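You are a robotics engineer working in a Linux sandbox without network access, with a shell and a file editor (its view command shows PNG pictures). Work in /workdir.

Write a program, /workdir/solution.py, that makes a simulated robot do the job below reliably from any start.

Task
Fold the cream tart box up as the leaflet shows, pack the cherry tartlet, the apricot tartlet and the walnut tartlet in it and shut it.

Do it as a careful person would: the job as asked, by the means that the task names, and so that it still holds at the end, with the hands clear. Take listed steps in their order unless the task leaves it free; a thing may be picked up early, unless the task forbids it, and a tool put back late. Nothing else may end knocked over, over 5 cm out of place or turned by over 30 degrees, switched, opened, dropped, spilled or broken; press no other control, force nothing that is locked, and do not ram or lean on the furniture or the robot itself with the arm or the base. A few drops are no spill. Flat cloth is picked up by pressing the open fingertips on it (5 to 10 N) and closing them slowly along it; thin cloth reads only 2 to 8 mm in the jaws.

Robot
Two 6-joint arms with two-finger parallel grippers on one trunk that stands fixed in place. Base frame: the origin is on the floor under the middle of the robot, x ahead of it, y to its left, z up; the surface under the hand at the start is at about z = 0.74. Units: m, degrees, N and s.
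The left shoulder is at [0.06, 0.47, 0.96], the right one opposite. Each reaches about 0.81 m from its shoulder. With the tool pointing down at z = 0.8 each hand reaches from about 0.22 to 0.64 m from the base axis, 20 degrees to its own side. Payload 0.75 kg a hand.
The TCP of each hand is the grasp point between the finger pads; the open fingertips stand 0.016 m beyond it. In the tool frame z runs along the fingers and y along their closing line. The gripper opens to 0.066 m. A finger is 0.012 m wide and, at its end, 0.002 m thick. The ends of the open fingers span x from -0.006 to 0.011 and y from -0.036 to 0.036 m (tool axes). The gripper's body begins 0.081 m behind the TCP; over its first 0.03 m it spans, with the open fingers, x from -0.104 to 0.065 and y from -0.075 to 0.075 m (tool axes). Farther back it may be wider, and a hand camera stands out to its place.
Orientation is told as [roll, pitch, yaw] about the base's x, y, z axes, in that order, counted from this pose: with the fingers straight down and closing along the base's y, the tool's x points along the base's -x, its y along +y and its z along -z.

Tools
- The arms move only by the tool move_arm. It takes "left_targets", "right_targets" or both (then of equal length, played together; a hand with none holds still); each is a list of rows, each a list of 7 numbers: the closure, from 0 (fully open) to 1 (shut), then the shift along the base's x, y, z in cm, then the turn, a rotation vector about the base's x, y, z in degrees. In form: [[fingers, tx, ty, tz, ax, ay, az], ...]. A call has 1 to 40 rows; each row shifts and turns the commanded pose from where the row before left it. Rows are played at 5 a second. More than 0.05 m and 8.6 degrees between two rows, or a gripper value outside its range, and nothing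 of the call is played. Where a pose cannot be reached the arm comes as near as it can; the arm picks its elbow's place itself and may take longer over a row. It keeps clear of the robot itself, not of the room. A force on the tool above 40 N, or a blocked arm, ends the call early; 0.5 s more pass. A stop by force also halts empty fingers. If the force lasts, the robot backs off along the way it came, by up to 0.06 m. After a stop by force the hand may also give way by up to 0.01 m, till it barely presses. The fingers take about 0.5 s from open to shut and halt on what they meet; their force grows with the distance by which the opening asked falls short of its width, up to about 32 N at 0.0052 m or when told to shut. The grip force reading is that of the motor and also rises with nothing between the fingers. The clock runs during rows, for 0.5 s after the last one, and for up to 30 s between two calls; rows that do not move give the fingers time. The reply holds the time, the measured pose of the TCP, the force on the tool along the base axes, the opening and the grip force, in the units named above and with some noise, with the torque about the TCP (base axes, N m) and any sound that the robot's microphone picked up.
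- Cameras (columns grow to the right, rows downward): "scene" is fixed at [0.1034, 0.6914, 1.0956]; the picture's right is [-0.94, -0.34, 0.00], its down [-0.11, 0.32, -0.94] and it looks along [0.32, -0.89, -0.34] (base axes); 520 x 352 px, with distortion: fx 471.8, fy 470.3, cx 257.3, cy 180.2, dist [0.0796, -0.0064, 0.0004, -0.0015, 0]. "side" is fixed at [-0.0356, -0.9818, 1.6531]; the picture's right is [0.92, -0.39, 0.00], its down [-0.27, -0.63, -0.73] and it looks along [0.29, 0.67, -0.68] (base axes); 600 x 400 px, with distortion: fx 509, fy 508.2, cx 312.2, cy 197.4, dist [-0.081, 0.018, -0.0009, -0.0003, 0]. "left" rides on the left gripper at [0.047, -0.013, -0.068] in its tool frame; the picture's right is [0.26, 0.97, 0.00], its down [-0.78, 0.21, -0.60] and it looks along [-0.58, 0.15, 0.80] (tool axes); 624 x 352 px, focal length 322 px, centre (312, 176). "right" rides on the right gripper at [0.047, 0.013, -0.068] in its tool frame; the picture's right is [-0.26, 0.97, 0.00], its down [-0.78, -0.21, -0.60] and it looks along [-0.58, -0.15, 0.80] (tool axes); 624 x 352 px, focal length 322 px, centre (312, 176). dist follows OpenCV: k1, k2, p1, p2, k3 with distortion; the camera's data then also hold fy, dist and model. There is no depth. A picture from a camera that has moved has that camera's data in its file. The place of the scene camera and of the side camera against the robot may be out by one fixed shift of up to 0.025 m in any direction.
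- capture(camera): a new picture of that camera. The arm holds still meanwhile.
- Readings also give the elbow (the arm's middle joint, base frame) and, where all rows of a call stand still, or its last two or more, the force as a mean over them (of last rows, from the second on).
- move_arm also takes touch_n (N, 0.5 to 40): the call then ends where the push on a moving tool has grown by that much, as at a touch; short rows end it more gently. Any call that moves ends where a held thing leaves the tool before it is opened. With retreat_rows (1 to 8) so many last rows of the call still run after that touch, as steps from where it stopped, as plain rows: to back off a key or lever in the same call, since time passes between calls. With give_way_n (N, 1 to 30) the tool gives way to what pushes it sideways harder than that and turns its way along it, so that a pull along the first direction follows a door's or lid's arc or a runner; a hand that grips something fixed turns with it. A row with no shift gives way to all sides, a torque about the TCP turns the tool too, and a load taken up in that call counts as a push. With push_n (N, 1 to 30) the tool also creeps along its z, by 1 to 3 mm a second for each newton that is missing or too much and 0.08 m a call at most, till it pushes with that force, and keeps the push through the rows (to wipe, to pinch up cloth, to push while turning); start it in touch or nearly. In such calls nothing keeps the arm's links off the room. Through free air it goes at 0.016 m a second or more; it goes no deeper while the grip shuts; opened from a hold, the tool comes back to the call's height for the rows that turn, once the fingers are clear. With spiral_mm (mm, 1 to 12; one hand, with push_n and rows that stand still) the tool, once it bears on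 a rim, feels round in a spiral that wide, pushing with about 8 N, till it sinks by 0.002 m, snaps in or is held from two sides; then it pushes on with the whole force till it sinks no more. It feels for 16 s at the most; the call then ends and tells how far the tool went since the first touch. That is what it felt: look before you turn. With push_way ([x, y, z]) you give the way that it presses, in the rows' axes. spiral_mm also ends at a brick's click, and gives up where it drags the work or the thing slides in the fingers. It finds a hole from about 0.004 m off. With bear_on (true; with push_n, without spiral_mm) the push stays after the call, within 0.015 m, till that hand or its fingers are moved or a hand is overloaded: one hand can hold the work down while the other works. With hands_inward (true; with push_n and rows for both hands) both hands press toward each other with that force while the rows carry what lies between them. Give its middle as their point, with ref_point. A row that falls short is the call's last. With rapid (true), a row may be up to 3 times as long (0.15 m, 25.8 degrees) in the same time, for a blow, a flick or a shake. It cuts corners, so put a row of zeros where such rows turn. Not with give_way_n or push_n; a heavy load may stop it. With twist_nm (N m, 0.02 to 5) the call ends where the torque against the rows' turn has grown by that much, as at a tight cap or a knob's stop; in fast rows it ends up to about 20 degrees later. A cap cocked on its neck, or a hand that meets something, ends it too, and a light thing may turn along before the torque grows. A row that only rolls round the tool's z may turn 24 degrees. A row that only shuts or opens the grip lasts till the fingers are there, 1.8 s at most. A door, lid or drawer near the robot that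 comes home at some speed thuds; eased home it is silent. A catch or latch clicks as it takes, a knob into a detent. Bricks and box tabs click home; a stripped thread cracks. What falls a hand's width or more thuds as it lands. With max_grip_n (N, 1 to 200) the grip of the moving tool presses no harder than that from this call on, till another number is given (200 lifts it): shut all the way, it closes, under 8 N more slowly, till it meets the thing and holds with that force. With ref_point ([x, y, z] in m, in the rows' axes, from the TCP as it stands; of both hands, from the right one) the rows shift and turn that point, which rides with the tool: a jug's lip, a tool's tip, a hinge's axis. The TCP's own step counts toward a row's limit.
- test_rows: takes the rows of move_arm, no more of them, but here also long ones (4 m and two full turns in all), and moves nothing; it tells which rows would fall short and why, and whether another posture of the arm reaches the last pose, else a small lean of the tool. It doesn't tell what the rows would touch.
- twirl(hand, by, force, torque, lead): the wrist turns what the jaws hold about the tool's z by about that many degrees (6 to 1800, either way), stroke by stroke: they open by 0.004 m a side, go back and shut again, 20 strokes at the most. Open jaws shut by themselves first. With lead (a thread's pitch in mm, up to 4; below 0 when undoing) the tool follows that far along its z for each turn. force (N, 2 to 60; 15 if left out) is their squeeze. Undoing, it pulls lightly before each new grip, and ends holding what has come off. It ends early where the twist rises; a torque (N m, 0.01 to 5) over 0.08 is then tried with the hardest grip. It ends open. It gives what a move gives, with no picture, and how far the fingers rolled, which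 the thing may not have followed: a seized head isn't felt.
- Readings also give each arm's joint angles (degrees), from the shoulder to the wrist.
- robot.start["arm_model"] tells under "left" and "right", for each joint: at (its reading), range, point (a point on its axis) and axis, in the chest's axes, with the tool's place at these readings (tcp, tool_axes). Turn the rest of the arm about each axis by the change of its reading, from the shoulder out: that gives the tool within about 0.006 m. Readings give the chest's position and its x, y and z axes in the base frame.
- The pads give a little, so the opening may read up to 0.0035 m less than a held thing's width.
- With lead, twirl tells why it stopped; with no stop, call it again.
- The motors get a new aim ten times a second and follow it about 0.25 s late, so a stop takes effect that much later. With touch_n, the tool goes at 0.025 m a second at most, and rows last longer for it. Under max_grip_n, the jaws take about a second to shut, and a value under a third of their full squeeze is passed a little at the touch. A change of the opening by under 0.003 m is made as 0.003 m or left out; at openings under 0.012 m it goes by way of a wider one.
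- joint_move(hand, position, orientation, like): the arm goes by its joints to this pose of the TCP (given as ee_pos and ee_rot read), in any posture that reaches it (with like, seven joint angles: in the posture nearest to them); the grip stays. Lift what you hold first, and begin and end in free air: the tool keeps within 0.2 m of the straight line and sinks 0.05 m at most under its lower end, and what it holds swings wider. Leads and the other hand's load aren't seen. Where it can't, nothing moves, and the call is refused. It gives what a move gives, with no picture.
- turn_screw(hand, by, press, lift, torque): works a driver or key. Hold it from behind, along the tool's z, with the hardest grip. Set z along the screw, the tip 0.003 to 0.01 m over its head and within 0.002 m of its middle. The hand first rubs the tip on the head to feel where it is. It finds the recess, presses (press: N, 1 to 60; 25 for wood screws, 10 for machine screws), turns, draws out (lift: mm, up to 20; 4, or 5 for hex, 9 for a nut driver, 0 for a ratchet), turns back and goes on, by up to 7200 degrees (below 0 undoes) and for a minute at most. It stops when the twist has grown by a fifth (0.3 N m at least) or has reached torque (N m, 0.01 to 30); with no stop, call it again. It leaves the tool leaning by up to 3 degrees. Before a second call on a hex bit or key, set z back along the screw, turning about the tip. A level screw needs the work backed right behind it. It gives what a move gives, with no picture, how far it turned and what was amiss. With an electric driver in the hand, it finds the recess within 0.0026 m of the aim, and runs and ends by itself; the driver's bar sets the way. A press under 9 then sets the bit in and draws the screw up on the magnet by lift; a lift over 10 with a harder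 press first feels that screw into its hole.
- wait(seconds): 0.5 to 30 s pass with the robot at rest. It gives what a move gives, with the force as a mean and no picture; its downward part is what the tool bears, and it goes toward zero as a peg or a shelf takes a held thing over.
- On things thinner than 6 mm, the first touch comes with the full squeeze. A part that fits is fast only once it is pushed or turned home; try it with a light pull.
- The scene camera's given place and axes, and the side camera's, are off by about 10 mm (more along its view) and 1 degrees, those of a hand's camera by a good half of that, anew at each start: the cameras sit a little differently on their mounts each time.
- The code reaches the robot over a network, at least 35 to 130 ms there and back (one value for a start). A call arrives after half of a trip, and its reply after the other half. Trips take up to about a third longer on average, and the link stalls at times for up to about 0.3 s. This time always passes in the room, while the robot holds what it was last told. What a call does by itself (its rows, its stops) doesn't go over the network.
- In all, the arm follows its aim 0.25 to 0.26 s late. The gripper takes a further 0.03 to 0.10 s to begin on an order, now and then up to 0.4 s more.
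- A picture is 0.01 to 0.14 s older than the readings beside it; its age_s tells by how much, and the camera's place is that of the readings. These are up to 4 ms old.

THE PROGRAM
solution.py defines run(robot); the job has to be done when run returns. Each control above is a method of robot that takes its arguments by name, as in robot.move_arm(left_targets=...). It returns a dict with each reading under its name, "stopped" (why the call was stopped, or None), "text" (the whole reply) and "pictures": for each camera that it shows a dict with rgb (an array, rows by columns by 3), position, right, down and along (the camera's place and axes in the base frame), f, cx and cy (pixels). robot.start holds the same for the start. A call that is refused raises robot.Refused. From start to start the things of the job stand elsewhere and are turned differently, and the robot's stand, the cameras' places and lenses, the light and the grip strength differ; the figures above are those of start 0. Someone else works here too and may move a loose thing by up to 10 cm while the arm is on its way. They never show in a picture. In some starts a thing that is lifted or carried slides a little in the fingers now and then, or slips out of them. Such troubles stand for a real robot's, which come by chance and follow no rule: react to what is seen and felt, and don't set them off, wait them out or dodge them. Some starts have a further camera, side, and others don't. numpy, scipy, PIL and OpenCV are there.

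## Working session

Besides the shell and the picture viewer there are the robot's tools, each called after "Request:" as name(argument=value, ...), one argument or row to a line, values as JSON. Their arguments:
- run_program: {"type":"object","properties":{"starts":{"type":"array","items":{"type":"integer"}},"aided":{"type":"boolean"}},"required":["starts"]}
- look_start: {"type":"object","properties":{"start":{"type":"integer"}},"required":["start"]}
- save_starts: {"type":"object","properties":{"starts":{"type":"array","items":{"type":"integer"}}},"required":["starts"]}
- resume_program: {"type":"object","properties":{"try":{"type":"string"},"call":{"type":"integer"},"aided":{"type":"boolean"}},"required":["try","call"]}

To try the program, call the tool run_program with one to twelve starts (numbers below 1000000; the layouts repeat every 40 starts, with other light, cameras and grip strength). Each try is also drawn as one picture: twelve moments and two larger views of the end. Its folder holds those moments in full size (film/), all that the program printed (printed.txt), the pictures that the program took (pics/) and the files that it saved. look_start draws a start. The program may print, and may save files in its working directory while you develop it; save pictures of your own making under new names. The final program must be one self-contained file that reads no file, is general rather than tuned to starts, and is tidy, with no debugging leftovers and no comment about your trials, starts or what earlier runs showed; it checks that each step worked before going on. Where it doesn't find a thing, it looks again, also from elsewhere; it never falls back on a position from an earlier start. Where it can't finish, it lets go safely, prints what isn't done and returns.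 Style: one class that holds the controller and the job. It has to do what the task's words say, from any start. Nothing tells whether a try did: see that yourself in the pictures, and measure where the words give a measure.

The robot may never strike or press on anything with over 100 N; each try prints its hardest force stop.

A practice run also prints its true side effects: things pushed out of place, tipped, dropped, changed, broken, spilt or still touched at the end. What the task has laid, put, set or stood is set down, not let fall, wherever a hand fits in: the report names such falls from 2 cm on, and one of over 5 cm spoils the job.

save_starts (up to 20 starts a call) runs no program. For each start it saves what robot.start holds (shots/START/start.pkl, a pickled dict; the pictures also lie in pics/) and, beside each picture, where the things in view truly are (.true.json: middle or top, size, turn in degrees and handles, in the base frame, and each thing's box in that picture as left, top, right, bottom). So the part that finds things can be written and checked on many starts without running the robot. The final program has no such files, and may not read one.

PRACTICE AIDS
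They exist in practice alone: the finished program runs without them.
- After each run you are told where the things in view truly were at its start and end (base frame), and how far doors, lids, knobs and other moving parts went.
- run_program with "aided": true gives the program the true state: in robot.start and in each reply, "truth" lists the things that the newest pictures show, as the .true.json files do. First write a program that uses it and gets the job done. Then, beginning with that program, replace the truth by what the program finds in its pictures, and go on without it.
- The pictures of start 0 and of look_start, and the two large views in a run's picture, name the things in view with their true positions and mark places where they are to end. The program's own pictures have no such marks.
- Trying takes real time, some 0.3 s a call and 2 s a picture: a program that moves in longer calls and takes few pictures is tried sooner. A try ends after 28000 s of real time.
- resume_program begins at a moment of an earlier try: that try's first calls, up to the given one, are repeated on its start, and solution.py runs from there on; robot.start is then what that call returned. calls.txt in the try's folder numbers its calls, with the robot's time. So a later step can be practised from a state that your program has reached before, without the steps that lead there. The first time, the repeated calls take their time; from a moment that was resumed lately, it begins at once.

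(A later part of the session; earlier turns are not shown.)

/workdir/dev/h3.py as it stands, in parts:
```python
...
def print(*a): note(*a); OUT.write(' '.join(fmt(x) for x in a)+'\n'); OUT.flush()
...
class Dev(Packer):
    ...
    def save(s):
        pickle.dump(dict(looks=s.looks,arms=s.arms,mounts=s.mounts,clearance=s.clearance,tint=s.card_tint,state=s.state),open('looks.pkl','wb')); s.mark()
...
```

Request:
run_program(
  starts=[261,262,263,264,265,266,267,268,269,270],
)

```text
start 261: the program ran to its end; ended at 894 s after 374 calls; force stops 0; side effects: none; picture: runs/112_start261/film.png
truly, at the start (base frame, m): cream tart box middle [0.355, -0.15, 0.741], turned -173.0 degrees; cherry tartlet middle [0.541, 0.111, 0.754], turned 77.0 degrees; cream tart box inside top [0.355, -0.152, 0.743], turned -173.0 degrees; apricot tartlet middle [0.462, 0.133, 0.754], turned 117.0 degrees; walnut tartlet middle [0.383, 0.156, 0.754], turned 157.0 degrees; black baking tray middle [0.462, 0.133, 0.746], turned 77.0 degrees; cream tart box inner wall middle [0.333, 0.022, 0.741], turned to 0.0 degrees (shut 90.0, open 0.0); cream tart box wall top middle [0.337, -0.006, 0.741], turned to -0.0 degrees (shut 90.0, open 0.0); cream tart box left front ear middle [0.462, -0.018, 0.741], turned to -0.0 degrees (shut 90.0, open 0.0); cream tart box front wall middle [0.34, -0.034, 0.741], turned to -0.0 degrees (shut 90.0, open 0.0); cream tart box right side middle [0.233, -0.165, 0.741], turned to 0.0 degrees (shut 90.0, open 0.0); cream tart box right front ear middle [0.219, -0.049, 0.741], turned to -0.0 degrees (shut 90.0, open 0.0); cream tart box left side middle [0.476, -0.135, 0.741], turned to 0.0 degrees (shut 90.0, open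 0.0); cream tart box back wall middle [0.369, -0.266, 0.741], turned to -0.0 degrees (shut 90.0, open 0.0); cream tart box right back ear middle [0.248, -0.28, 0.741], turned to 0.0 degrees (shut 90.0, open 0.0); cream tart box left back ear middle [0.491, -0.25, 0.741], turned to 0.0 degrees (shut 90.0, open 0.0)
truly, at the end (base frame, m): cream tart box middle [0.343, -0.058, 0.741], turned -179.0 degrees; cherry tartlet middle [0.335, -0.018, 0.752], turned 54.0 degrees; cream tart box inside top [0.343, -0.06, 0.743], turned -179.0 degrees; apricot tartlet middle [0.3, -0.076, 0.752], turned 91.0 degrees; walnut tartlet middle [0.38, -0.074, 0.752], turned -172.0 degrees; cream tart box back wall middle [0.344, -0.15, 0.767], turned to 88.4 degrees (shut 90.0, open 0.0); cream tart box right back ear middle [0.275, -0.147, 0.767], turned to 90.8 degrees (shut 90.0, open 0.0); cream tart box left back ear middle [0.414, -0.145, 0.767], turned to 90.8 degrees (shut 90.0, open 0.0); cream tart box lid middle [0.343, -0.065, 0.788], turned to 93.8 degrees (shut 90.0, open 0.0); cream tart box right lid wing middle [0.249, -0.063, 0.769], turned to 87.9 degrees (shut 90.0, open 0.0); cream tart box wall top middle [0.342, 0.03, 0.792], turned to 83.1 degrees (shut 90.0, open 0.0); cream tart box right side middle [0.245, -0.059, 0.767], turned to 89.6 degrees (shut 90.0, open 0.0); black baking tray middle [0.462, 0.133, 0.746], turned 77.0 degrees; cream tart box front wall middle [0.342, 0.034, 0.767], turned to 89.5 degrees (shut 90.0, open 0.0); cream tart box right front ear middle [0.274, 0.029, 0.767], turned to 89.6 degrees (shut 90.0, open 0.0); cream tart box left lid wing middle [0.437, -0.061, 0.769], turned to 87.9 degrees (shut 90.0, open 0.0)
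truly, parts that move: cream tart box inner wall turns from 90 (shut) to 0 (open) degrees: 0 at the start, 0 to 108.8 on the way, 96 at the end; cream tart box wall top turns from 90 (shut) to 0 (open) degrees: -0 at the start, -0.1 to 96.8 on the way, 83.1 at the end; cream tart box left front ear turns from 90 (shut) to 0 (open) degrees: -0 at the start, -1.9 to 146.9 on the way, 89.6 at the end; cream tart box front wall turns from 90 (shut) to 0 (open) degrees: -0 at the start, -0.7 to 90.5 on the way, 89.5 at the end; cream tart box right side turns from 90 (shut) to 0 (open) degrees: 0 at the start, 0 to 136.1 on the way, 89.6 at the end; cream tart box right front ear turns from 90 (shut) to 0 (open) degrees: -0 at the start, -2.7 to 146.8 on the way, 89.6 at the end; cream tart box left side turns from 90 (shut) to 0 (open) degrees: 0 at the start, 0 to 135.8 on the way, 89.6 at the end; cream tart box back wall turns from 90 (shut) to 0 (open) degrees: -0 at the start, -0.6 to 90.5 on the way, 88.4 at the end
The box is folded, packed and shut.

start 262: the program ran to its end; ended at 906 s after 368 calls; force stops 0; side effects: none; picture: runs/112_start262/film.png
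truly, at the start (base frame, m): cream tart box middle [0.463, -0.11, 0.741], turned 178.0 degrees; cherry tartlet middle [0.349, 0.32, 0.754], turned -147.0 degrees; cream tart box inside top [0.463, -0.111, 0.743], turned 178.0 degrees; apricot tartlet middle [0.39, 0.249, 0.754], turned -107.0 degrees; walnut tartlet middle [0.432, 0.178, 0.754], turned -67.0 degrees; cream tart box right side middle [0.34, -0.106, 0.741], turned to 0.0 degrees (shut 90.0, open 0.0); black baking tray middle [0.39, 0.249, 0.746], turned -147.0 degrees; cream tart box right front ear middle [0.344, 0.011, 0.741], turned to -0.0 degrees (shut 90.0, open 0.0); cream tart box front wall middle [0.466, 0.007, 0.741], turned to -0.0 degrees (shut 90.0, open 0.0); cream tart box right back ear middle [0.337, -0.222, 0.741], turned to 0.0 degrees (shut 90.0, open 0.0); cream tart box wall top middle [0.467, 0.035, 0.741], turned to -0.0 degrees (shut 90.0, open 0.0); cream tart box inner wall middle [0.468, 0.063, 0.741], turned to 0.0 degrees (shut 90.0, open 0.0); cream tart box back wall middle [0.46, -0.226, 0.741], turned to -0.0 degrees (shut 90.0, open 0.0); cream tart box left side middle [0.585, -0.113, 0.741], turned to 0.0 degrees (shut 90.0, open 0.0); cream tart box left front ear middle [0.589, 0.004, 0.741], turned to -0.0 degrees (shut 90.0, open 0.0); cream tart box right lid wing middle [0.344, -0.338, 0.741], turned to 0.0 degrees (shut 90.0, open 0.0)
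truly, at the end (base frame, m): cream tart box middle [0.342, -0.054, 0.741], turned -180.0 degrees; cherry tartlet middle [0.337, -0.014, 0.752], turned -117.0 degrees; apricot tartlet middle [0.378, -0.071, 0.752], turned -75.0 degrees; black baking tray middle [0.39, 0.249, 0.746], turned -147.0 degrees; cream tart box back wall middle [0.342, -0.146, 0.767], turned to 88.9 degrees (shut 90.0, open 0.0); cream tart box right back ear middle [0.273, -0.141, 0.767], turned to 91.4 degrees (shut 90.0, open 0.0); cream tart box left back ear middle [0.412, -0.141, 0.767], turned to 91.4 degrees (shut 90.0, open 0.0); cream tart box lid middle [0.342, -0.06, 0.788], turned to 93.3 degrees (shut 90.0, open 0.0); cream tart box wall top middle [0.342, 0.035, 0.792], turned to 84.5 degrees (shut 90.0, open 0.0); cream tart box right lid wing middle [0.248, -0.057, 0.769], turned to 87.9 degrees (shut 90.0, open 0.0); cream tart box right side middle [0.244, -0.054, 0.767], turned to 89.6 degrees (shut 90.0, open 0.0); cream tart box front wall middle [0.342, 0.038, 0.767], turned to 89.5 degrees (shut 90.0, open 0.0); cream tart box inner wall middle [0.342, 0.031, 0.768], turned to 94.7 degrees (shut 90.0, open 0.0); cream tart box left lid wing middle [0.436, -0.057, 0.769], turned to 87.9 degrees (shut 90.0, open 0.0); cream tart box lid flap middle [0.342, 0.027, 0.764], turned to 86.7 degrees (shut 90.0, open 0.0); cream tart box left side middle [0.44, -0.053, 0.767], turned to 89.6 degrees (shut 90.0, open 0.0)
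truly, parts that move: cream tart box right side turns from 90 (shut) to 0 (open) degrees: 0 at the start, 0 to 135.5 on the way, 89.6 at the end; cream tart box right front ear turns from 90 (shut) to 0 (open) degrees: -0 at the start, -2.8 to 146.1 on the way, 89.6 at the end; cream tart box front wall turns from 90 (shut) to 0 (open) degrees: -0 at the start, -0.8 to 90.3 on the way, 89.5 at the end; cream tart box right back ear turns from 90 (shut) to 0 (open) degrees: 0 at the start, -1.6 to 146.7 on the way, 91.4 at the end; cream tart box wall top turns from 90 (shut) to 0 (open) degrees: -0 at the start, -0.1 to 102.3 on the way, 84.5 at the end; cream tart box inner wall turns from 90 (shut) to 0 (open) degrees: 0 at the start, 0 to 109.7 on the way, 94.7 at the end; cream tart box back wall turns from 90 (shut) to 0 (open) degrees: -0 at the start, -0.9 to 90.5 on the way, 88.9 at the end; cream tart box left side turns from 90 (shut) to 0 (open) degrees: 0 at the start, 0 to 136 on the way, 89.6 at the end
The box is folded, packed and shut.

start 263: the program ran to its end; ended at 824 s after 343 calls; force stops 0; side effects: none; picture: runs/112_start263/film.png
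truly, at the start (base frame, m): cream tart box middle [0.34, -0.067, 0.741], turned 169.0 degrees; cherry tartlet middle [0.376, 0.369, 0.754], turned -161.0 degrees; cream tart box inside top [0.34, -0.069, 0.743], turned 169.0 degrees; apricot tartlet middle [0.4, 0.291, 0.754], turned -121.0 degrees; walnut tartlet middle [0.424, 0.212, 0.754], turned -81.0 degrees; cream tart box front wall middle [0.362, 0.048, 0.741], turned to -0.0 degrees (shut 90.0, open 0.0); cream tart box wall top middle [0.368, 0.076, 0.741], turned to -0.0 degrees (shut 90.0, open 0.0); cream tart box left side middle [0.461, -0.09, 0.741], turned to 0.0 degrees (shut 90.0, open 0.0); cream tart box inner wall middle [0.373, 0.103, 0.741], turned to 0.0 degrees (shut 90.0, open 0.0); cream tart box right side middle [0.22, -0.044, 0.741], turned to 0.0 degrees (shut 90.0, open 0.0); cream tart box left front ear middle [0.483, 0.025, 0.741], turned to -0.0 degrees (shut 90.0, open 0.0); cream tart box right front ear middle [0.242, 0.072, 0.741], turned to -0.0 degrees (shut 90.0, open 0.0); cream tart box back wall middle [0.318, -0.182, 0.741], turned to -0.0 degrees (shut 90.0, open 0.0); black baking tray middle [0.4, 0.291, 0.746], turned -161.0 degrees; cream tart box left back ear middle [0.438, -0.204, 0.741], turned to 0.0 degrees (shut 90.0, open 0.0); cream tart box right back ear middle [0.198, -0.158, 0.741], turned to 0.0 degrees (shut 90.0, open 0.0)
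truly, at the end (base frame, m): cream tart box middle [0.344, -0.059, 0.741], turned 179.0 degrees; cherry tartlet middle [0.343, -0.02, 0.752], turned -130.0 degrees; cream tart box inside top [0.344, -0.061, 0.743], turned 179.0 degrees; apricot tartlet middle [0.38, -0.075, 0.752], turned -92.0 degrees; walnut tartlet middle [0.3, -0.078, 0.752], turned -57.0 degrees; cream tart box back wall middle [0.342, -0.152, 0.767], turned to 88.0 degrees (shut 90.0, open 0.0); black baking tray middle [0.4, 0.291, 0.746], turned -161.0 degrees; cream tart box right back ear middle [0.273, -0.147, 0.767], turned to 90.2 degrees (shut 90.0, open 0.0); cream tart box left back ear middle [0.412, -0.148, 0.767], turned to 90.2 degrees (shut 90.0, open 0.0); cream tart box lid middle [0.343, -0.066, 0.788], turned to 94.2 degrees (shut 90.0, open 0.0); cream tart box right lid wing middle [0.25, -0.062, 0.769], turned to 87.9 degrees (shut 90.0, open 0.0); cream tart box right side middle [0.246, -0.058, 0.767], turned to 89.6 degrees (shut 90.0, open 0.0); cream tart box wall top middle [0.345, 0.029, 0.792], turned to 84.0 degrees (shut 90.0, open 0.0); cream tart box left lid wing middle [0.437, -0.065, 0.769], turned to 87.9 degrees (shut 90.0, open 0.0); cream tart box right front ear middle [0.276, 0.03, 0.767], turned to 89.6 degrees (shut 90.0, open 0.0); cream tart box front wall middle [0.345, 0.032, 0.767], turned to 89.5 degrees (shut 90.0, open 0.0)
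truly, parts that move: cream tart box front wall turns from 90 (shut) to 0 (open) degrees: -0 at the start, -1.7 to 90.9 on the way, 89.5 at the end; cream tart box wall top turns from 90 (shut) to 0 (open) degrees: -0 at the start, -0.2 to 99.4 on the way, 84 at the end; cream tart box left side turns from 90 (shut) to 0 (open) degrees: 0 at the start, 0 to 135.9 on the way, 89.6 at the end; cream tart box inner wall turns from 90 (shut) to 0 (open) degrees: 0 at the start, 0 to 109.1 on the way, 95.2 at the end; cream tart box right side turns from 90 (shut) to 0 (open) degrees: 0 at the start, 0 to 135.2 on the way, 89.6 at the end; cream tart box left front ear turns from 90 (shut) to 0 (open) degrees: -0 at the start, -2 to 145.4 on the way, 89.6 at the end; cream tart box right front ear turns from 90 (shut) to 0 (open) degrees: -0 at the start, -1.3 to 147.3 on the way, 89.6 at the end; cream tart box back wall turns from 90 (shut) to 0 (open) degrees: -0 at the start, -1.7 to 90.5 on the way, 88 at the end
The box is folded, packed and shut.

start 264: the program ran to its end; ended at 834 s after 325 calls; force stops 0; side effects: none; picture: runs/112_start264/film.png
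truly, at the start (base frame, m): cream tart box middle [0.346, -0.061, 0.741], turned -166.0 degrees; cherry tartlet middle [0.384, 0.289, 0.754], turned 121.0 degrees; cream tart box inside top [0.346, -0.063, 0.743], turned -166.0 degrees; apricot tartlet middle [0.312, 0.25, 0.754], turned 161.0 degrees; walnut tartlet middle [0.24, 0.21, 0.754], turned -159.0 degrees; black baking tray middle [0.312, 0.25, 0.746], turned 121.0 degrees; cream tart box front wall middle [0.319, 0.053, 0.741], turned to -0.0 degrees (shut 90.0, open 0.0); cream tart box right front ear middle [0.199, 0.025, 0.741], turned to -0.0 degrees (shut 90.0, open 0.0); cream tart box right side middle [0.227, -0.09, 0.741], turned to 0.0 degrees (shut 90.0, open 0.0); cream tart box wall top middle [0.312, 0.08, 0.741], turned to -0.0 degrees (shut 90.0, open 0.0); cream tart box inner wall middle [0.306, 0.107, 0.741], turned to 0.0 degrees (shut 90.0, open 0.0); cream tart box left front ear middle [0.438, 0.082, 0.741], turned to -0.0 degrees (shut 90.0, open 0.0); cream tart box left side middle [0.465, -0.032, 0.741], turned to 0.0 degrees (shut 90.0, open 0.0); cream tart box back wall middle [0.373, -0.174, 0.741], turned to -0.0 degrees (shut 90.0, open 0.0); cream tart box right back ear middle [0.254, -0.203, 0.741], turned to 0.0 degrees (shut 90.0, open 0.0); cream tart box left back ear middle [0.492, -0.145, 0.741], turned to 0.0 degrees (shut 90.0, open 0.0)
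truly, at the end (base frame, m): cream tart box middle [0.338, -0.063, 0.741], turned -180.0 degrees; cherry tartlet middle [0.294, -0.082, 0.752], turned 147.0 degrees; cream tart box inside top [0.338, -0.064, 0.743], turned -180.0 degrees; apricot tartlet middle [0.376, -0.085, 0.752], turned -168.0 degrees; walnut tartlet middle [0.332, -0.024, 0.752], turned -73.0 degrees; black baking tray middle [0.312, 0.25, 0.746], turned 121.0 degrees; cream tart box back wall middle [0.339, -0.155, 0.767], turned to 88.9 degrees (shut 90.0, open 0.0); cream tart box right back ear middle [0.269, -0.151, 0.767], turned to 91.3 degrees (shut 90.0, open 0.0); cream tart box left back ear middle [0.408, -0.15, 0.767], turned to 91.3 degrees (shut 90.0, open 0.0); cream tart box lid middle [0.338, -0.069, 0.788], turned to 93.3 degrees (shut 90.0, open 0.0); cream tart box right lid wing middle [0.245, -0.067, 0.769], turned to 87.9 degrees (shut 90.0, open 0.0); cream tart box right side middle [0.241, -0.063, 0.767], turned to 89.6 degrees (shut 90.0, open 0.0); cream tart box wall top middle [0.338, 0.026, 0.792], turned to 84.0 degrees (shut 90.0, open 0.0); cream tart box left lid wing middle [0.432, -0.065, 0.769], turned to 87.9 degrees (shut 90.0, open 0.0); cream tart box front wall middle [0.338, 0.029, 0.767], turned to 89.5 degrees (shut 90.0, open 0.0); cream tart box right front ear middle [0.269, 0.025, 0.767], turned to 89.6 degrees (shut 90.0, open 0.0)
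truly, parts that move: cream tart box front wall turns from 90 (shut) to 0 (open) degrees: -0 at the start, -2 to 90.5 on the way, 89.5 at the end; cream tart box right front ear turns from 90 (shut) to 0 (open) degrees: -0 at the start, -1.7 to 147.1 on the way, 89.6 at the end; cream tart box right side turns from 90 (shut) to 0 (open) degrees: 0 at the start, 0 to 135.6 on the way, 89.6 at the end; cream tart box wall top turns from 90 (shut) to 0 (open) degrees: -0 at the start, -0.1 to 97.2 on the way, 84 at the end; cream tart box inner wall turns from 90 (shut) to 0 (open) degrees: 0 at the start, 0 to 107.9 on the way, 95.2 at the end; cream tart box left front ear turns from 90 (shut) to 0 (open) degrees: -0 at the start, -1.7 to 145.6 on the way, 89.6 at the end; cream tart box left side turns from 90 (shut) to 0 (open) degrees: 0 at the start, 0 to 135.6 on the way, 89.6 at the end; cream tart box back wall turns from 90 (shut) to 0 (open) degrees: -0 at the start, -1.7 to 90.5 on the way, 88.9 at the end
The box is folded, packed and shut.

start 265: the program ran to its end; ended at 835 s after 329 calls; force stops 0; side effects: none; picture: runs/112_start265/film.png
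truly, at the start (base frame, m): cream tart box middle [0.317, -0.168, 0.741], turned 179.0 degrees; cherry tartlet middle [0.485, 0.111, 0.754], turned 55.0 degrees; cream tart box inside top [0.317, -0.169, 0.743], turned 179.0 degrees; apricot tartlet middle [0.42, 0.161, 0.754], turned 95.0 degrees; walnut tartlet middle [0.355, 0.211, 0.754], turned 135.0 degrees; black baking tray middle [0.42, 0.161, 0.746], turned 55.0 degrees; cream tart box inner wall middle [0.321, 0.005, 0.741], turned to 0.0 degrees (shut 90.0, open 0.0); cream tart box wall top middle [0.32, -0.022, 0.741], turned to -0.0 degrees (shut 90.0, open 0.0); cream tart box front wall middle [0.319, -0.051, 0.741], turned to -0.0 degrees (shut 90.0, open 0.0); cream tart box right front ear middle [0.197, -0.048, 0.741], turned to -0.0 degrees (shut 90.0, open 0.0); cream tart box right side middle [0.194, -0.165, 0.741], turned to 0.0 degrees (shut 90.0, open 0.0); cream tart box left front ear middle [0.442, -0.053, 0.741], turned to -0.0 degrees (shut 90.0, open 0.0); cream tart box left side middle [0.44, -0.17, 0.741], turned to 0.0 degrees (shut 90.0, open 0.0); cream tart box back wall middle [0.315, -0.284, 0.741], turned to -0.0 degrees (shut 90.0, open 0.0); cream tart box right back ear middle [0.192, -0.281, 0.741], turned to 0.0 degrees (shut 90.0, open 0.0); cream tart box left back ear middle [0.437, -0.286, 0.741], turned to 0.0 degrees (shut 90.0, open 0.0)
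truly, at the end (base frame, m): cream tart box middle [0.346, -0.063, 0.741], turned -180.0 degrees; cherry tartlet middle [0.343, -0.024, 0.752], turned 35.0 degrees; cream tart box inside top [0.346, -0.065, 0.743], turned -180.0 degrees; apricot tartlet middle [0.303, -0.081, 0.752], turned 121.0 degrees; walnut tartlet middle [0.382, -0.08, 0.752], turned 165.0 degrees; cream tart box back wall middle [0.346, -0.155, 0.767], turned to 88.7 degrees (shut 90.0, open 0.0); cream tart box right back ear middle [0.276, -0.15, 0.767], turned to 91.1 degrees (shut 90.0, open 0.0); cream tart box left back ear middle [0.416, -0.15, 0.767], turned to 91.1 degrees (shut 90.0, open 0.0); cream tart box lid middle [0.346, -0.069, 0.788], turned to 93.5 degrees (shut 90.0, open 0.0); black baking tray middle [0.42, 0.161, 0.746], turned 55.0 degrees; cream tart box right lid wing middle [0.252, -0.066, 0.769], turned to 87.9 degrees (shut 90.0, open 0.0); cream tart box right side middle [0.248, -0.063, 0.767], turned to 89.6 degrees (shut 90.0, open 0.0); cream tart box wall top middle [0.346, 0.026, 0.792], turned to 82.4 degrees (shut 90.0, open 0.0); cream tart box left lid wing middle [0.44, -0.066, 0.769], turned to 87.9 degrees (shut 90.0, open 0.0); cream tart box front wall middle [0.346, 0.029, 0.767], turned to 89.5 degrees (shut 90.0, open 0.0); cream tart box right front ear middle [0.277, 0.026, 0.767], turned to 89.6 degrees (shut 90.0, open 0.0)
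truly, parts that move: cream tart box inner wall turns from 90 (shut) to 0 (open) degrees: 0 at the start, 0 to 109.1 on the way, 96.7 at the end; cream tart box wall top turns from 90 (shut) to 0 (open) degrees: -0 at the start, -0.1 to 96.7 on the way, 82.4 at the end; cream tart box front wall turns from 90 (shut) to 0 (open) degrees: -0 at the start, -2.2 to 90 on the way, 89.5 at the end; cream tart box right front ear turns from 90 (shut) to 0 (open) degrees: -0 at the start, -2.9 to 147.2 on the way, 89.6 at the end; cream tart box right side turns from 90 (shut) to 0 (open) degrees: 0 at the start, 0 to 135.4 on the way, 89.6 at the end; cream tart box left front ear turns from 90 (shut) to 0 (open) degrees: -0 at the start, -2.3 to 146.6 on the way, 89.6 at the end; cream tart box left side turns from 90 (shut) to 0 (open) degrees: 0 at the start, -0.1 to 136.1 on the way, 89.6 at the end; cream tart box back wall turns from 90 (shut) to 0 (open) degrees: -0 at the start, -0.6 to 90.5 on the way, 88.7 at the end
The box is folded, packed and shut.

start 266: the program ran to its end; ended at 861 s after 349 calls; force stops 0; side effects: none; picture: runs/112_start266/film.png
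truly, at the start (base frame, m): cream tart box middle [0.327, -0.161, 0.741], turned 177.0 degrees; cherry tartlet middle [0.364, 0.232, 0.754], turned 133.0 degrees; cream tart box inside top [0.327, -0.163, 0.743], turned 177.0 degrees; apricot tartlet middle [0.301, 0.179, 0.754], turned 173.0 degrees; walnut tartlet middle [0.239, 0.126, 0.754], turned -147.0 degrees; cream tart box front wall middle [0.333, -0.044, 0.741], turned to -0.0 degrees (shut 90.0, open 0.0); black baking tray middle [0.301, 0.179, 0.746], turned 133.0 degrees; cream tart box wall top middle [0.335, -0.016, 0.741], turned to -0.0 degrees (shut 90.0, open 0.0); cream tart box right side middle [0.204, -0.154, 0.741], turned to 0.0 degrees (shut 90.0, open 0.0); cream tart box left side middle [0.449, -0.168, 0.741], turned to 0.0 degrees (shut 90.0, open 0.0); cream tart box inner wall middle [0.337, 0.012, 0.741], turned to 0.0 degrees (shut 90.0, open 0.0); cream tart box right front ear middle [0.211, -0.037, 0.741], turned to -0.0 degrees (shut 90.0, open 0.0); cream tart box left front ear middle [0.456, -0.051, 0.741], turned to -0.0 degrees (shut 90.0, open 0.0); cream tart box back wall middle [0.32, -0.278, 0.741], turned to -0.0 degrees (shut 90.0, open 0.0); cream tart box right back ear middle [0.198, -0.27, 0.741], turned to 0.0 degrees (shut 90.0, open 0.0); cream tart box left back ear middle [0.443, -0.284, 0.741], turned to 0.0 degrees (shut 90.0, open 0.0)
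truly, at the end (base frame, m): cream tart box middle [0.346, -0.063, 0.741], turned -180.0 degrees; cherry tartlet middle [0.304, -0.084, 0.752], turned 157.0 degrees; cream tart box inside top [0.346, -0.065, 0.743], turned -180.0 degrees; apricot tartlet middle [0.383, -0.079, 0.752], turned -147.0 degrees; walnut tartlet middle [0.341, -0.026, 0.752], turned -53.0 degrees; cream tart box back wall middle [0.347, -0.156, 0.767], turned to 87.8 degrees (shut 90.0, open 0.0); black baking tray middle [0.301, 0.179, 0.746], turned 133.0 degrees; cream tart box left back ear middle [0.416, -0.151, 0.767], turned to 89.9 degrees (shut 90.0, open 0.0); cream tart box lid middle [0.346, -0.07, 0.788], turned to 94.4 degrees (shut 90.0, open 0.0); cream tart box right lid wing middle [0.253, -0.068, 0.769], turned to 87.9 degrees (shut 90.0, open 0.0); cream tart box right side middle [0.249, -0.064, 0.767], turned to 89.6 degrees (shut 90.0, open 0.0); cream tart box wall top middle [0.346, 0.025, 0.792], turned to 83.2 degrees (shut 90.0, open 0.0); cream tart box front wall middle [0.346, 0.029, 0.767], turned to 89.5 degrees (shut 90.0, open 0.0); cream tart box right front ear middle [0.277, 0.025, 0.767], turned to 89.6 degrees (shut 90.0, open 0.0); cream tart box left lid wing middle [0.44, -0.067, 0.769], turned to 87.9 degrees (shut 90.0, open 0.0); cream tart box inner wall middle [0.346, 0.021, 0.768], turned to 95.9 degrees (shut 90.0, open 0.0)
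truly, parts that move: cream tart box front wall turns from 90 (shut) to 0 (open) degrees: -0 at the start, -2.6 to 90.5 on the way, 89.5 at the end; cream tart box wall top turns from 90 (shut) to 0 (open) degrees: -0 at the start, -0.2 to 93.8 on the way, 83.2 at the end; cream tart box right side turns from 90 (shut) to 0 (open) degrees: 0 at the start, 0 to 135.6 on the way, 89.6 at the end; cream tart box left side turns from 90 (shut) to 0 (open) degrees: 0 at the start, 0 to 135.3 on the way, 89.6 at the end; cream tart box inner wall turns from 90 (shut) to 0 (open) degrees: 0 at the start, 0 to 108.9 on the way, 95.9 at the end; cream tart box right front ear turns from 90 (shut) to 0 (open) degrees: -0 at the start, -1.6 to 147.1 on the way, 89.6 at the end; cream tart box left front ear turns from 90 (shut) to 0 (open) degrees: -0 at the start, -1.4 to 145.2 on the way, 89.6 at the end; cream tart box back wall turns from 90 (shut) to 0 (open) degrees: -0 at the start, -1.8 to 90.5 on the way, 87.8 at the end
The box is folded, packed and shut.

start 267: the program ran to its end; ended at 885 s after 357 calls; force stops 0; side effects: none; picture: runs/112_start267/film.png
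truly, at the start (base frame, m): cream tart box middle [0.469, -0.057, 0.741], turned 180.0 degrees; cherry tartlet middle [0.585, 0.293, 0.754], turned 111.0 degrees; cream tart box inside top [0.469, -0.059, 0.743], turned 180.0 degrees; apricot tartlet middle [0.507, 0.268, 0.754], turned 151.0 degrees; walnut tartlet middle [0.429, 0.243, 0.754], turned -169.0 degrees; cream tart box right side middle [0.346, -0.057, 0.741], turned to 0.0 degrees (shut 90.0, open 0.0); cream tart box right front ear middle [0.347, 0.061, 0.741], turned to -0.0 degrees (shut 90.0, open 0.0); cream tart box right back ear middle [0.346, -0.173, 0.741], turned to 0.0 degrees (shut 90.0, open 0.0); cream tart box front wall middle [0.469, 0.06, 0.741], turned to -0.0 degrees (shut 90.0, open 0.0); cream tart box back wall middle [0.468, -0.174, 0.741], turned to -0.0 degrees (shut 90.0, open 0.0); cream tart box wall top middle [0.469, 0.088, 0.741], turned to -0.0 degrees (shut 90.0, open 0.0); cream tart box inner wall middle [0.469, 0.116, 0.741], turned to 0.0 degrees (shut 90.0, open 0.0); black baking tray middle [0.507, 0.268, 0.746], turned 111.0 degrees; cream tart box right lid wing middle [0.355, -0.288, 0.741], turned to 0.0 degrees (shut 90.0, open 0.0); cream tart box left side middle [0.591, -0.058, 0.741], turned to 0.0 degrees (shut 90.0, open 0.0); cream tart box lid middle [0.467, -0.286, 0.741], turned to 0.0 degrees (shut 90.0, open 0.0)
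truly, at the end (base frame, m): cream tart box middle [0.34, -0.054, 0.741], turned -179.0 degrees; cherry tartlet middle [0.332, -0.016, 0.752], turned 66.0 degrees; cream tart box inside top [0.34, -0.055, 0.743], turned -179.0 degrees; apricot tartlet middle [0.298, -0.072, 0.752], turned 107.0 degrees; walnut tartlet middle [0.375, -0.068, 0.752], turned -140.0 degrees; cream tart box back wall middle [0.341, -0.146, 0.767], turned to 89.0 degrees (shut 90.0, open 0.0); cream tart box right back ear middle [0.272, -0.142, 0.767], turned to 91.5 degrees (shut 90.0, open 0.0); cream tart box left back ear middle [0.411, -0.14, 0.767], turned to 91.5 degrees (shut 90.0, open 0.0); cream tart box lid middle [0.34, -0.06, 0.788], turned to 93.2 degrees (shut 90.0, open 0.0); black baking tray middle [0.507, 0.267, 0.746], turned 110.0 degrees; cream tart box wall top middle [0.339, 0.035, 0.792], turned to 82.6 degrees (shut 90.0, open 0.0); cream tart box right lid wing middle [0.246, -0.058, 0.769], turned to 87.9 degrees (shut 90.0, open 0.0); cream tart box right side middle [0.242, -0.055, 0.767], turned to 89.6 degrees (shut 90.0, open 0.0); cream tart box front wall middle [0.339, 0.038, 0.767], turned to 89.5 degrees (shut 90.0, open 0.0); cream tart box right front ear middle [0.27, 0.034, 0.767], turned to 89.6 degrees (shut 90.0, open 0.0); cream tart box inner wall middle [0.339, 0.031, 0.768], turned to 96.5 degrees (shut 90.0, open 0.0)
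truly, parts that move: cream tart box right side turns from 90 (shut) to 0 (open) degrees: 0 at the start, 0 to 135.4 on the way, 89.6 at the end; cream tart box right front ear turns from 90 (shut) to 0 (open) degrees: -0 at the start, -1.4 to 146.7 on the way, 89.6 at the end; cream tart box right back ear turns from 90 (shut) to 0 (open) degrees: 0 at the start, -1.5 to 146.4 on the way, 91.5 at the end; cream tart box front wall turns from 90 (shut) to 0 (open) degrees: -0 at the start, -1.9 to 90.5 on the way, 89.5 at the end; cream tart box back wall turns from 90 (shut) to 0 (open) degrees: -0 at the start, -1.8 to 90.5 on the way, 89 at the end; cream tart box wall top turns from 90 (shut) to 0 (open) degrees: -0 at the start, -0.2 to 98.4 on the way, 82.6 at the end; cream tart box inner wall turns from 90 (shut) to 0 (open) degrees: 0 at the start, 0 to 109.2 on the way, 96.5 at the end; cream tart box right lid wing turns from 90 (shut) to 0 (open) degrees: 0 at the start, 0 to 145.1 on the way, 87.9 at the end
While trying to raise the near side: the near side is caught aslant in the jaws.
The box is folded, packed and shut.

start 268: the program ran to its end; ended at 836 s after 338 calls; force stops 0; side effects: none; picture: runs/112_start268/film.png
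truly, at the start (base frame, m): cream tart box middle [0.358, -0.039, 0.741], turned 164.0 degrees; cherry tartlet middle [0.459, 0.239, 0.754], turned 95.0 degrees; cream tart box inside top [0.357, -0.041, 0.743], turned 164.0 degrees; apricot tartlet middle [0.377, 0.236, 0.754], turned 135.0 degrees; walnut tartlet middle [0.295, 0.233, 0.754], turned 175.0 degrees; black baking tray middle [0.377, 0.236, 0.746], turned 95.0 degrees; cream tart box right side middle [0.24, -0.005, 0.741], turned to 0.0 degrees (shut 90.0, open 0.0); cream tart box right front ear middle [0.272, 0.108, 0.741], turned to -0.0 degrees (shut 90.0, open 0.0); cream tart box inner wall middle [0.405, 0.128, 0.741], turned to 0.0 degrees (shut 90.0, open 0.0); cream tart box right back ear middle [0.208, -0.117, 0.741], turned to 0.0 degrees (shut 90.0, open 0.0); cream tart box front wall middle [0.39, 0.073, 0.741], turned to -0.0 degrees (shut 90.0, open 0.0); cream tart box back wall middle [0.326, -0.151, 0.741], turned to -0.0 degrees (shut 90.0, open 0.0); cream tart box wall top middle [0.397, 0.101, 0.741], turned to -0.0 degrees (shut 90.0, open 0.0); cream tart box left side middle [0.476, -0.072, 0.741], turned to 0.0 degrees (shut 90.0, open 0.0); cream tart box left front ear middle [0.508, 0.041, 0.741], turned to -0.0 degrees (shut 90.0, open 0.0); cream tart box left back ear middle [0.444, -0.184, 0.741], turned to 0.0 degrees (shut 90.0, open 0.0)
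truly, at the end (base frame, m): cream tart box middle [0.335, -0.06, 0.741], turned -179.0 degrees; cherry tartlet middle [0.328, -0.022, 0.752], turned 124.0 degrees; cream tart box inside top [0.335, -0.062, 0.743], turned -179.0 degrees; apricot tartlet middle [0.292, -0.081, 0.752], turned 158.0 degrees; walnut tartlet middle [0.37, -0.074, 0.752], turned -148.0 degrees; black baking tray middle [0.377, 0.236, 0.746], turned 95.0 degrees; cream tart box back wall middle [0.337, -0.152, 0.767], turned to 88.7 degrees (shut 90.0, open 0.0); cream tart box right back ear middle [0.267, -0.149, 0.767], turned to 90.9 degrees (shut 90.0, open 0.0); cream tart box left back ear middle [0.406, -0.146, 0.767], turned to 90.9 degrees (shut 90.0, open 0.0); cream tart box lid middle [0.335, -0.066, 0.788], turned to 93.4 degrees (shut 90.0, open 0.0); cream tart box right lid wing middle [0.241, -0.066, 0.769], turned to 87.9 degrees (shut 90.0, open 0.0); cream tart box wall top middle [0.333, 0.029, 0.792], turned to 83.7 degrees (shut 90.0, open 0.0); cream tart box right side middle [0.237, -0.062, 0.767], turned to 89.6 degrees (shut 90.0, open 0.0); cream tart box front wall middle [0.333, 0.032, 0.767], turned to 89.5 degrees (shut 90.0, open 0.0); cream tart box left lid wing middle [0.429, -0.061, 0.769], turned to 87.9 degrees (shut 90.0, open 0.0); cream tart box right front ear middle [0.265, 0.027, 0.767], turned to 89.6 degrees (shut 90.0, open 0.0)
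truly, parts that move: cream tart box right side turns from 90 (shut) to 0 (open) degrees: 0 at the start, 0 to 135.2 on the way, 89.6 at the end; cream tart box right front ear turns from 90 (shut) to 0 (open) degrees: -0 at the start, -1.3 to 146.4 on the way, 89.6 at the end; cream tart box inner wall turns from 90 (shut) to 0 (open) degrees: 0 at the start, 0 to 109.2 on the way, 95.4 at the end; cream tart box right back ear turns from 90 (shut) to 0 (open) degrees: 0 at the start, -1.3 to 146.6 on the way, 90.9 at the end; cream tart box front wall turns from 90 (shut) to 0 (open) degrees: -0 at the start, -2 to 90.6 on the way, 89.5 at the end; cream tart box back wall turns from 90 (shut) to 0 (open) degrees: -0 at the start, -1.8 to 90.5 on the way, 88.7 at the end; cream tart box wall top turns from 90 (shut) to 0 (open) degrees: -0 at the start, -0.2 to 103.3 on the way, 83.7 at the end; cream tart box left side turns from 90 (shut) to 0 (open) degrees: 0 at the start, 0 to 135.9 on the way, 89.6 at the end
The box is folded, packed and shut.

start 269: the program ran to its end; ended at 855 s after 337 calls; force stops 0; side effects: none; picture: runs/112_start269/film.png
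truly, at the start (base frame, m): cream tart box middle [0.366, -0.125, 0.741], turned 174.0 degrees; cherry tartlet middle [0.292, 0.145, 0.754], turned -83.0 degrees; cream tart box inside top [0.366, -0.126, 0.743], turned 174.0 degrees; apricot tartlet middle [0.374, 0.15, 0.754], turned -43.0 degrees; walnut tartlet middle [0.456, 0.156, 0.754], turned -3.0 degrees; cream tart box right side middle [0.244, -0.112, 0.741], turned to 0.0 degrees (shut 90.0, open 0.0); cream tart box front wall middle [0.378, -0.008, 0.741], turned to -0.0 degrees (shut 90.0, open 0.0); cream tart box wall top middle [0.381, 0.02, 0.741], turned to -0.0 degrees (shut 90.0, open 0.0); cream tart box right front ear middle [0.257, 0.005, 0.741], turned to -0.0 degrees (shut 90.0, open 0.0); cream tart box back wall middle [0.354, -0.241, 0.741], turned to -0.0 degrees (shut 90.0, open 0.0); cream tart box left side middle [0.488, -0.137, 0.741], turned to 0.0 degrees (shut 90.0, open 0.0); cream tart box inner wall middle [0.384, 0.048, 0.741], turned to 0.0 degrees (shut 90.0, open 0.0); cream tart box right back ear middle [0.232, -0.227, 0.741], turned to 0.0 degrees (shut 90.0, open 0.0); black baking tray middle [0.374, 0.15, 0.746], turned -83.0 degrees; cream tart box left front ear middle [0.5, -0.02, 0.741], turned to -0.0 degrees (shut 90.0, open 0.0); cream tart box left back ear middle [0.476, -0.253, 0.741], turned to 0.0 degrees (shut 90.0, open 0.0)
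truly, at the end (base frame, m): cream tart box middle [0.345, -0.062, 0.741], turned 180.0 degrees; cherry tartlet middle [0.343, -0.026, 0.752], turned -38.0 degrees; cream tart box inside top [0.345, -0.064, 0.743], turned 180.0 degrees; apricot tartlet middle [0.38, -0.077, 0.752], turned -13.0 degrees; walnut tartlet middle [0.301, -0.082, 0.752], turned -31.0 degrees; cream tart box back wall middle [0.345, -0.154, 0.767], turned to 88.9 degrees (shut 90.0, open 0.0); cream tart box right back ear middle [0.275, -0.149, 0.767], turned to 91.4 degrees (shut 90.0, open 0.0); cream tart box left back ear middle [0.415, -0.149, 0.767], turned to 91.4 degrees (shut 90.0, open 0.0); black baking tray middle [0.374, 0.15, 0.746], turned -83.0 degrees; cream tart box lid middle [0.345, -0.068, 0.788], turned to 93.3 degrees (shut 90.0, open 0.0); cream tart box right lid wing middle [0.251, -0.065, 0.769], turned to 87.9 degrees (shut 90.0, open 0.0); cream tart box right side middle [0.248, -0.062, 0.767], turned to 89.6 degrees (shut 90.0, open 0.0); cream tart box wall top middle [0.345, 0.027, 0.792], turned to 83.1 degrees (shut 90.0, open 0.0); cream tart box front wall middle [0.345, 0.03, 0.767], turned to 89.5 degrees (shut 90.0, open 0.0); cream tart box right front ear middle [0.277, 0.027, 0.767], turned to 89.6 degrees (shut 90.0, open 0.0); cream tart box left lid wing middle [0.439, -0.065, 0.769], turned to 87.9 degrees (shut 90.0, open 0.0)
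truly, parts that move: cream tart box right side turns from 90 (shut) to 0 (open) degrees: 0 at the start, 0 to 135 on the way, 89.6 at the end; cream tart box front wall turns from 90 (shut) to 0 (open) degrees: -0 at the start, -1.3 to 90.5 on the way, 89.5 at the end; cream tart box wall top turns from 90 (shut) to 0 (open) degrees: -0 at the start, -0.2 to 98.4 on the way, 83.1 at the end; cream tart box right front ear turns from 90 (shut) to 0 (open) degrees: -0 at the start, -1 to 146.7 on the way, 89.6 at the end; cream tart box back wall turns from 90 (shut) to 0 (open) degrees: -0 at the start, -1.8 to 90.5 on the way, 88.9 at the end; cream tart box left side turns from 90 (shut) to 0 (open) degrees: 0 at the start, 0 to 135.6 on the way, 89.6 at the end; cream tart box inner wall turns from 90 (shut) to 0 (open) degrees: 0 at the start, 0 to 109 on the way, 96 at the end; cream tart box right back ear turns from 90 (shut) to 0 (open) degrees: 0 at the start, -1.1 to 146.6 on the way, 91.4 at the end
The box is folded, packed and shut.

start 270: the program ran to its end; ended at 1007 s after 415 calls; force stops 0; side effects: none; picture: runs/112_start270/film.png
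truly, at the start (base frame, m): cream tart box middle [0.39, -0.19, 0.741], turned -180.0 degrees; cherry tartlet middle [0.412, 0.078, 0.754], turned -19.0 degrees; cream tart box inside top [0.39, -0.192, 0.743], turned -180.0 degrees; apricot tartlet middle [0.443, 0.154, 0.754], turned 21.0 degrees; walnut tartlet middle [0.474, 0.23, 0.754], turned 61.0 degrees; black baking tray middle [0.443, 0.154, 0.746], turned -19.0 degrees; cream tart box inner wall middle [0.39, -0.017, 0.741], turned to 0.0 degrees (shut 90.0, open 0.0); cream tart box wall top middle [0.39, -0.045, 0.741], turned to -0.0 degrees (shut 90.0, open 0.0); cream tart box right side middle [0.267, -0.19, 0.741], turned to 0.0 degrees (shut 90.0, open 0.0); cream tart box right front ear middle [0.267, -0.073, 0.741], turned to -0.0 degrees (shut 90.0, open 0.0); cream tart box front wall middle [0.39, -0.074, 0.741], turned to -0.0 degrees (shut 90.0, open 0.0); cream tart box right back ear middle [0.268, -0.307, 0.741], turned to 0.0 degrees (shut 90.0, open 0.0); cream tart box left front ear middle [0.513, -0.073, 0.741], turned to -0.0 degrees (shut 90.0, open 0.0); cream tart box back wall middle [0.39, -0.307, 0.741], turned to -0.0 degrees (shut 90.0, open 0.0); cream tart box left side middle [0.513, -0.19, 0.741], turned to 0.0 degrees (shut 90.0, open 0.0); cream tart box left back ear middle [0.512, -0.307, 0.741], turned to 0.0 degrees (shut 90.0, open 0.0)
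truly, at the end (base frame, m): cream tart box middle [0.345, -0.085, 0.741], turned -179.0 degrees; cherry tartlet middle [0.302, -0.105, 0.752], turned -36.0 degrees; cream tart box inside top [0.345, -0.087, 0.743], turned -179.0 degrees; apricot tartlet middle [0.38, -0.099, 0.752], turned -1.0 degrees; walnut tartlet middle [0.339, -0.046, 0.752], turned 88.0 degrees; cream tart box right back ear middle [0.278, -0.175, 0.767], turned to 90.1 degrees (shut 90.0, open 0.0); cream tart box back wall middle [0.347, -0.177, 0.767], turned to 87.9 degrees (shut 90.0, open 0.0); cream tart box left back ear middle [0.417, -0.172, 0.767], turned to 90.1 degrees (shut 90.0, open 0.0); cream tart box lid middle [0.346, -0.092, 0.788], turned to 94.3 degrees (shut 90.0, open 0.0); cream tart box right lid wing middle [0.252, -0.091, 0.769], turned to 87.9 degrees (shut 90.0, open 0.0); cream tart box right side middle [0.248, -0.087, 0.767], turned to 89.6 degrees (shut 90.0, open 0.0); black baking tray middle [0.443, 0.154, 0.746], turned -19.0 degrees; cream tart box left lid wing middle [0.439, -0.087, 0.769], turned to 87.9 degrees (shut 90.0, open 0.0); cream tart box left side middle [0.443, -0.083, 0.767], turned to 89.6 degrees (shut 90.0, open 0.0); cream tart box wall top middle [0.344, 0.004, 0.792], turned to 84.2 degrees (shut 90.0, open 0.0); cream tart box front wall middle [0.344, 0.007, 0.767], turned to 89.5 degrees (shut 90.0, open 0.0)
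truly, parts that move: cream tart box inner wall turns from 90 (shut) to 0 (open) degrees: 0 at the start, 0 to 109 on the way, 95 at the end; cream tart box wall top turns from 90 (shut) to 0 (open) degrees: -0 at the start, -0.1 to 102.6 on the way, 84.2 at the end; cream tart box right side turns from 90 (shut) to 0 (open) degrees: 0 at the start, 0 to 136 on the way, 89.6 at the end; cream tart box right front ear turns from 90 (shut) to 0 (open) degrees: -0 at the start, -2.2 to 146.7 on the way, 89.6 at the end; cream tart box front wall turns from 90 (shut) to 0 (open) degrees: -0 at the start, -1.1 to 90.5 on the way, 89.5 at the end; cream tart box right back ear turns from 90 (shut) to 0 (open) degrees: 0 at the start, -2.3 to 147 on the way, 90.1 at the end; cream tart box left front ear turns from 90 (shut) to 0 (open) degrees: -0 at the start, -2.8 to 146.9 on the way, 89.6 at the end; cream tart box back wall turns from 90 (shut) to 0 (open) degrees: -0 at the start, -1.1 to 90.5 on the way, 87.9 at the end
While trying to raise the far side: the ear slipped from the fingertips.
While trying to raise the far side: the ear slipped from the fingertips.
The box is folded, packed and shut.
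```

```bash
cd /workdir && cmp solution.py old/final112.py && wc -l solution.py && ls runs | grep '^112' && ls runs/112_start262 runs/112_start262/film && tail -20 runs/112_start262/printed.txt
```

```text
1656 solution.py
112_start261
112_start262
112_start263
112_start264
112_start265
112_start266
112_start267
112_start268
112_start269
112_start270
runs/112_start262:
calls.txt
film
film.png
pics
printed.txt
solution.py

runs/112_start262/film:
00_0s.png
01_27s.png
02_69s.png
03_106s.png
04_156s.png
05_202s.png
06_295s.png
07_370s.png
08_511s.png
09_631s.png
10_819s.png
11_906s.png
The box is folded, packed and shut.
```

```bash
cd /workdir && cat dev/pm.py && ls runs/112_start262/pics | tail -40; tail -5 runs/112_start262/calls.txt
```

```text
import sys,glob,os
from PIL import Image,ImageDraw
d='/workdir/runs/%s_start%s'%(sys.argv[1],sys.argv[2]); a,b=int(sys.argv[3]),int(sys.argv[4])
caps=[l.split() for l in open(d+'/calls.txt') if 'capture' in l]
pics=[p for p in sorted(glob.glob(d+'/pics/*.png')) if not os.path.basename(p).startswith('000')]
print(len(caps),len(pics))
sel=[(c,p) for c,p in zip(caps,pics) if a<=int(c[0])<=b]
w,h=468,264; n=4
M=Image.new('RGB',(w*n,h*((len(sel)+n-1)//n)))
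for i,(c,p) in enumerate(sel):
    im=Image.open(p).convert('RGB').resize((w,h)); ImageDraw.Draw(im).text((4,4),'%s t%s %s'%(c[0],c[1],os.path.basename(p)),fill=(255,0,0)); M.paste(im,(i%n*w,i//n*h))
M.save('/tmp/pm.png')
311_right.json
311_right.png
313_right.json
313_right.png
322_right.json
322_right.png
324_right.json
324_right.png
327_right.json
327_right.png
335_right.json
335_right.png
340_left.json
340_left.png
342_left.json
342_left.png
347_left.json
347_left.png
355_left.json
355_left.png
357_left.json
357_left.png
359_left.json
359_left.png
366_left.json
366_left.png
372_left.json
372_left.png
374_left.json
374_left.png
376_left.json
376_left.png
381_left.json
381_left.png
390_left.json
390_left.png
392_left.json
392_left.png
417_right.json
417_right.png
364 891.2 s move_arm
365 894.7 s move_arm
366 902.5 s move_arm
367 902.6 s capture
368 906.2 s move_arm
```

```bash
cd /workdir && python3 dev/pm.py 112 262 290 368 && python3 - <<'E'
import glob
from PIL import Image,ImageDraw
fs=[sorted(glob.glob('runs/112_start%d/film/*.png'%s))[-1] for s in range(261,271)]
ims=[Image.open(f).convert('RGB') for f in fs]
print([i.size for i in ims])
w,h=500,340
M=Image.new('RGB',(w*4,h*3))
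for i,(f,im) in enumerate(zip(fs,ims)):
    im=im.resize((w,h)); ImageDraw.Draw(im).text((4,4),f,fill=(255,0,0)); M.paste(im,(i%4*w,i//4*h))
M.save('/tmp/ends.png')
E
```

```text
63 63
[(640, 400), (640, 400), (640, 400), (640, 400), (640, 400), (640, 400), (640, 400), (640, 400), (640, 400), (640, 400)]
```

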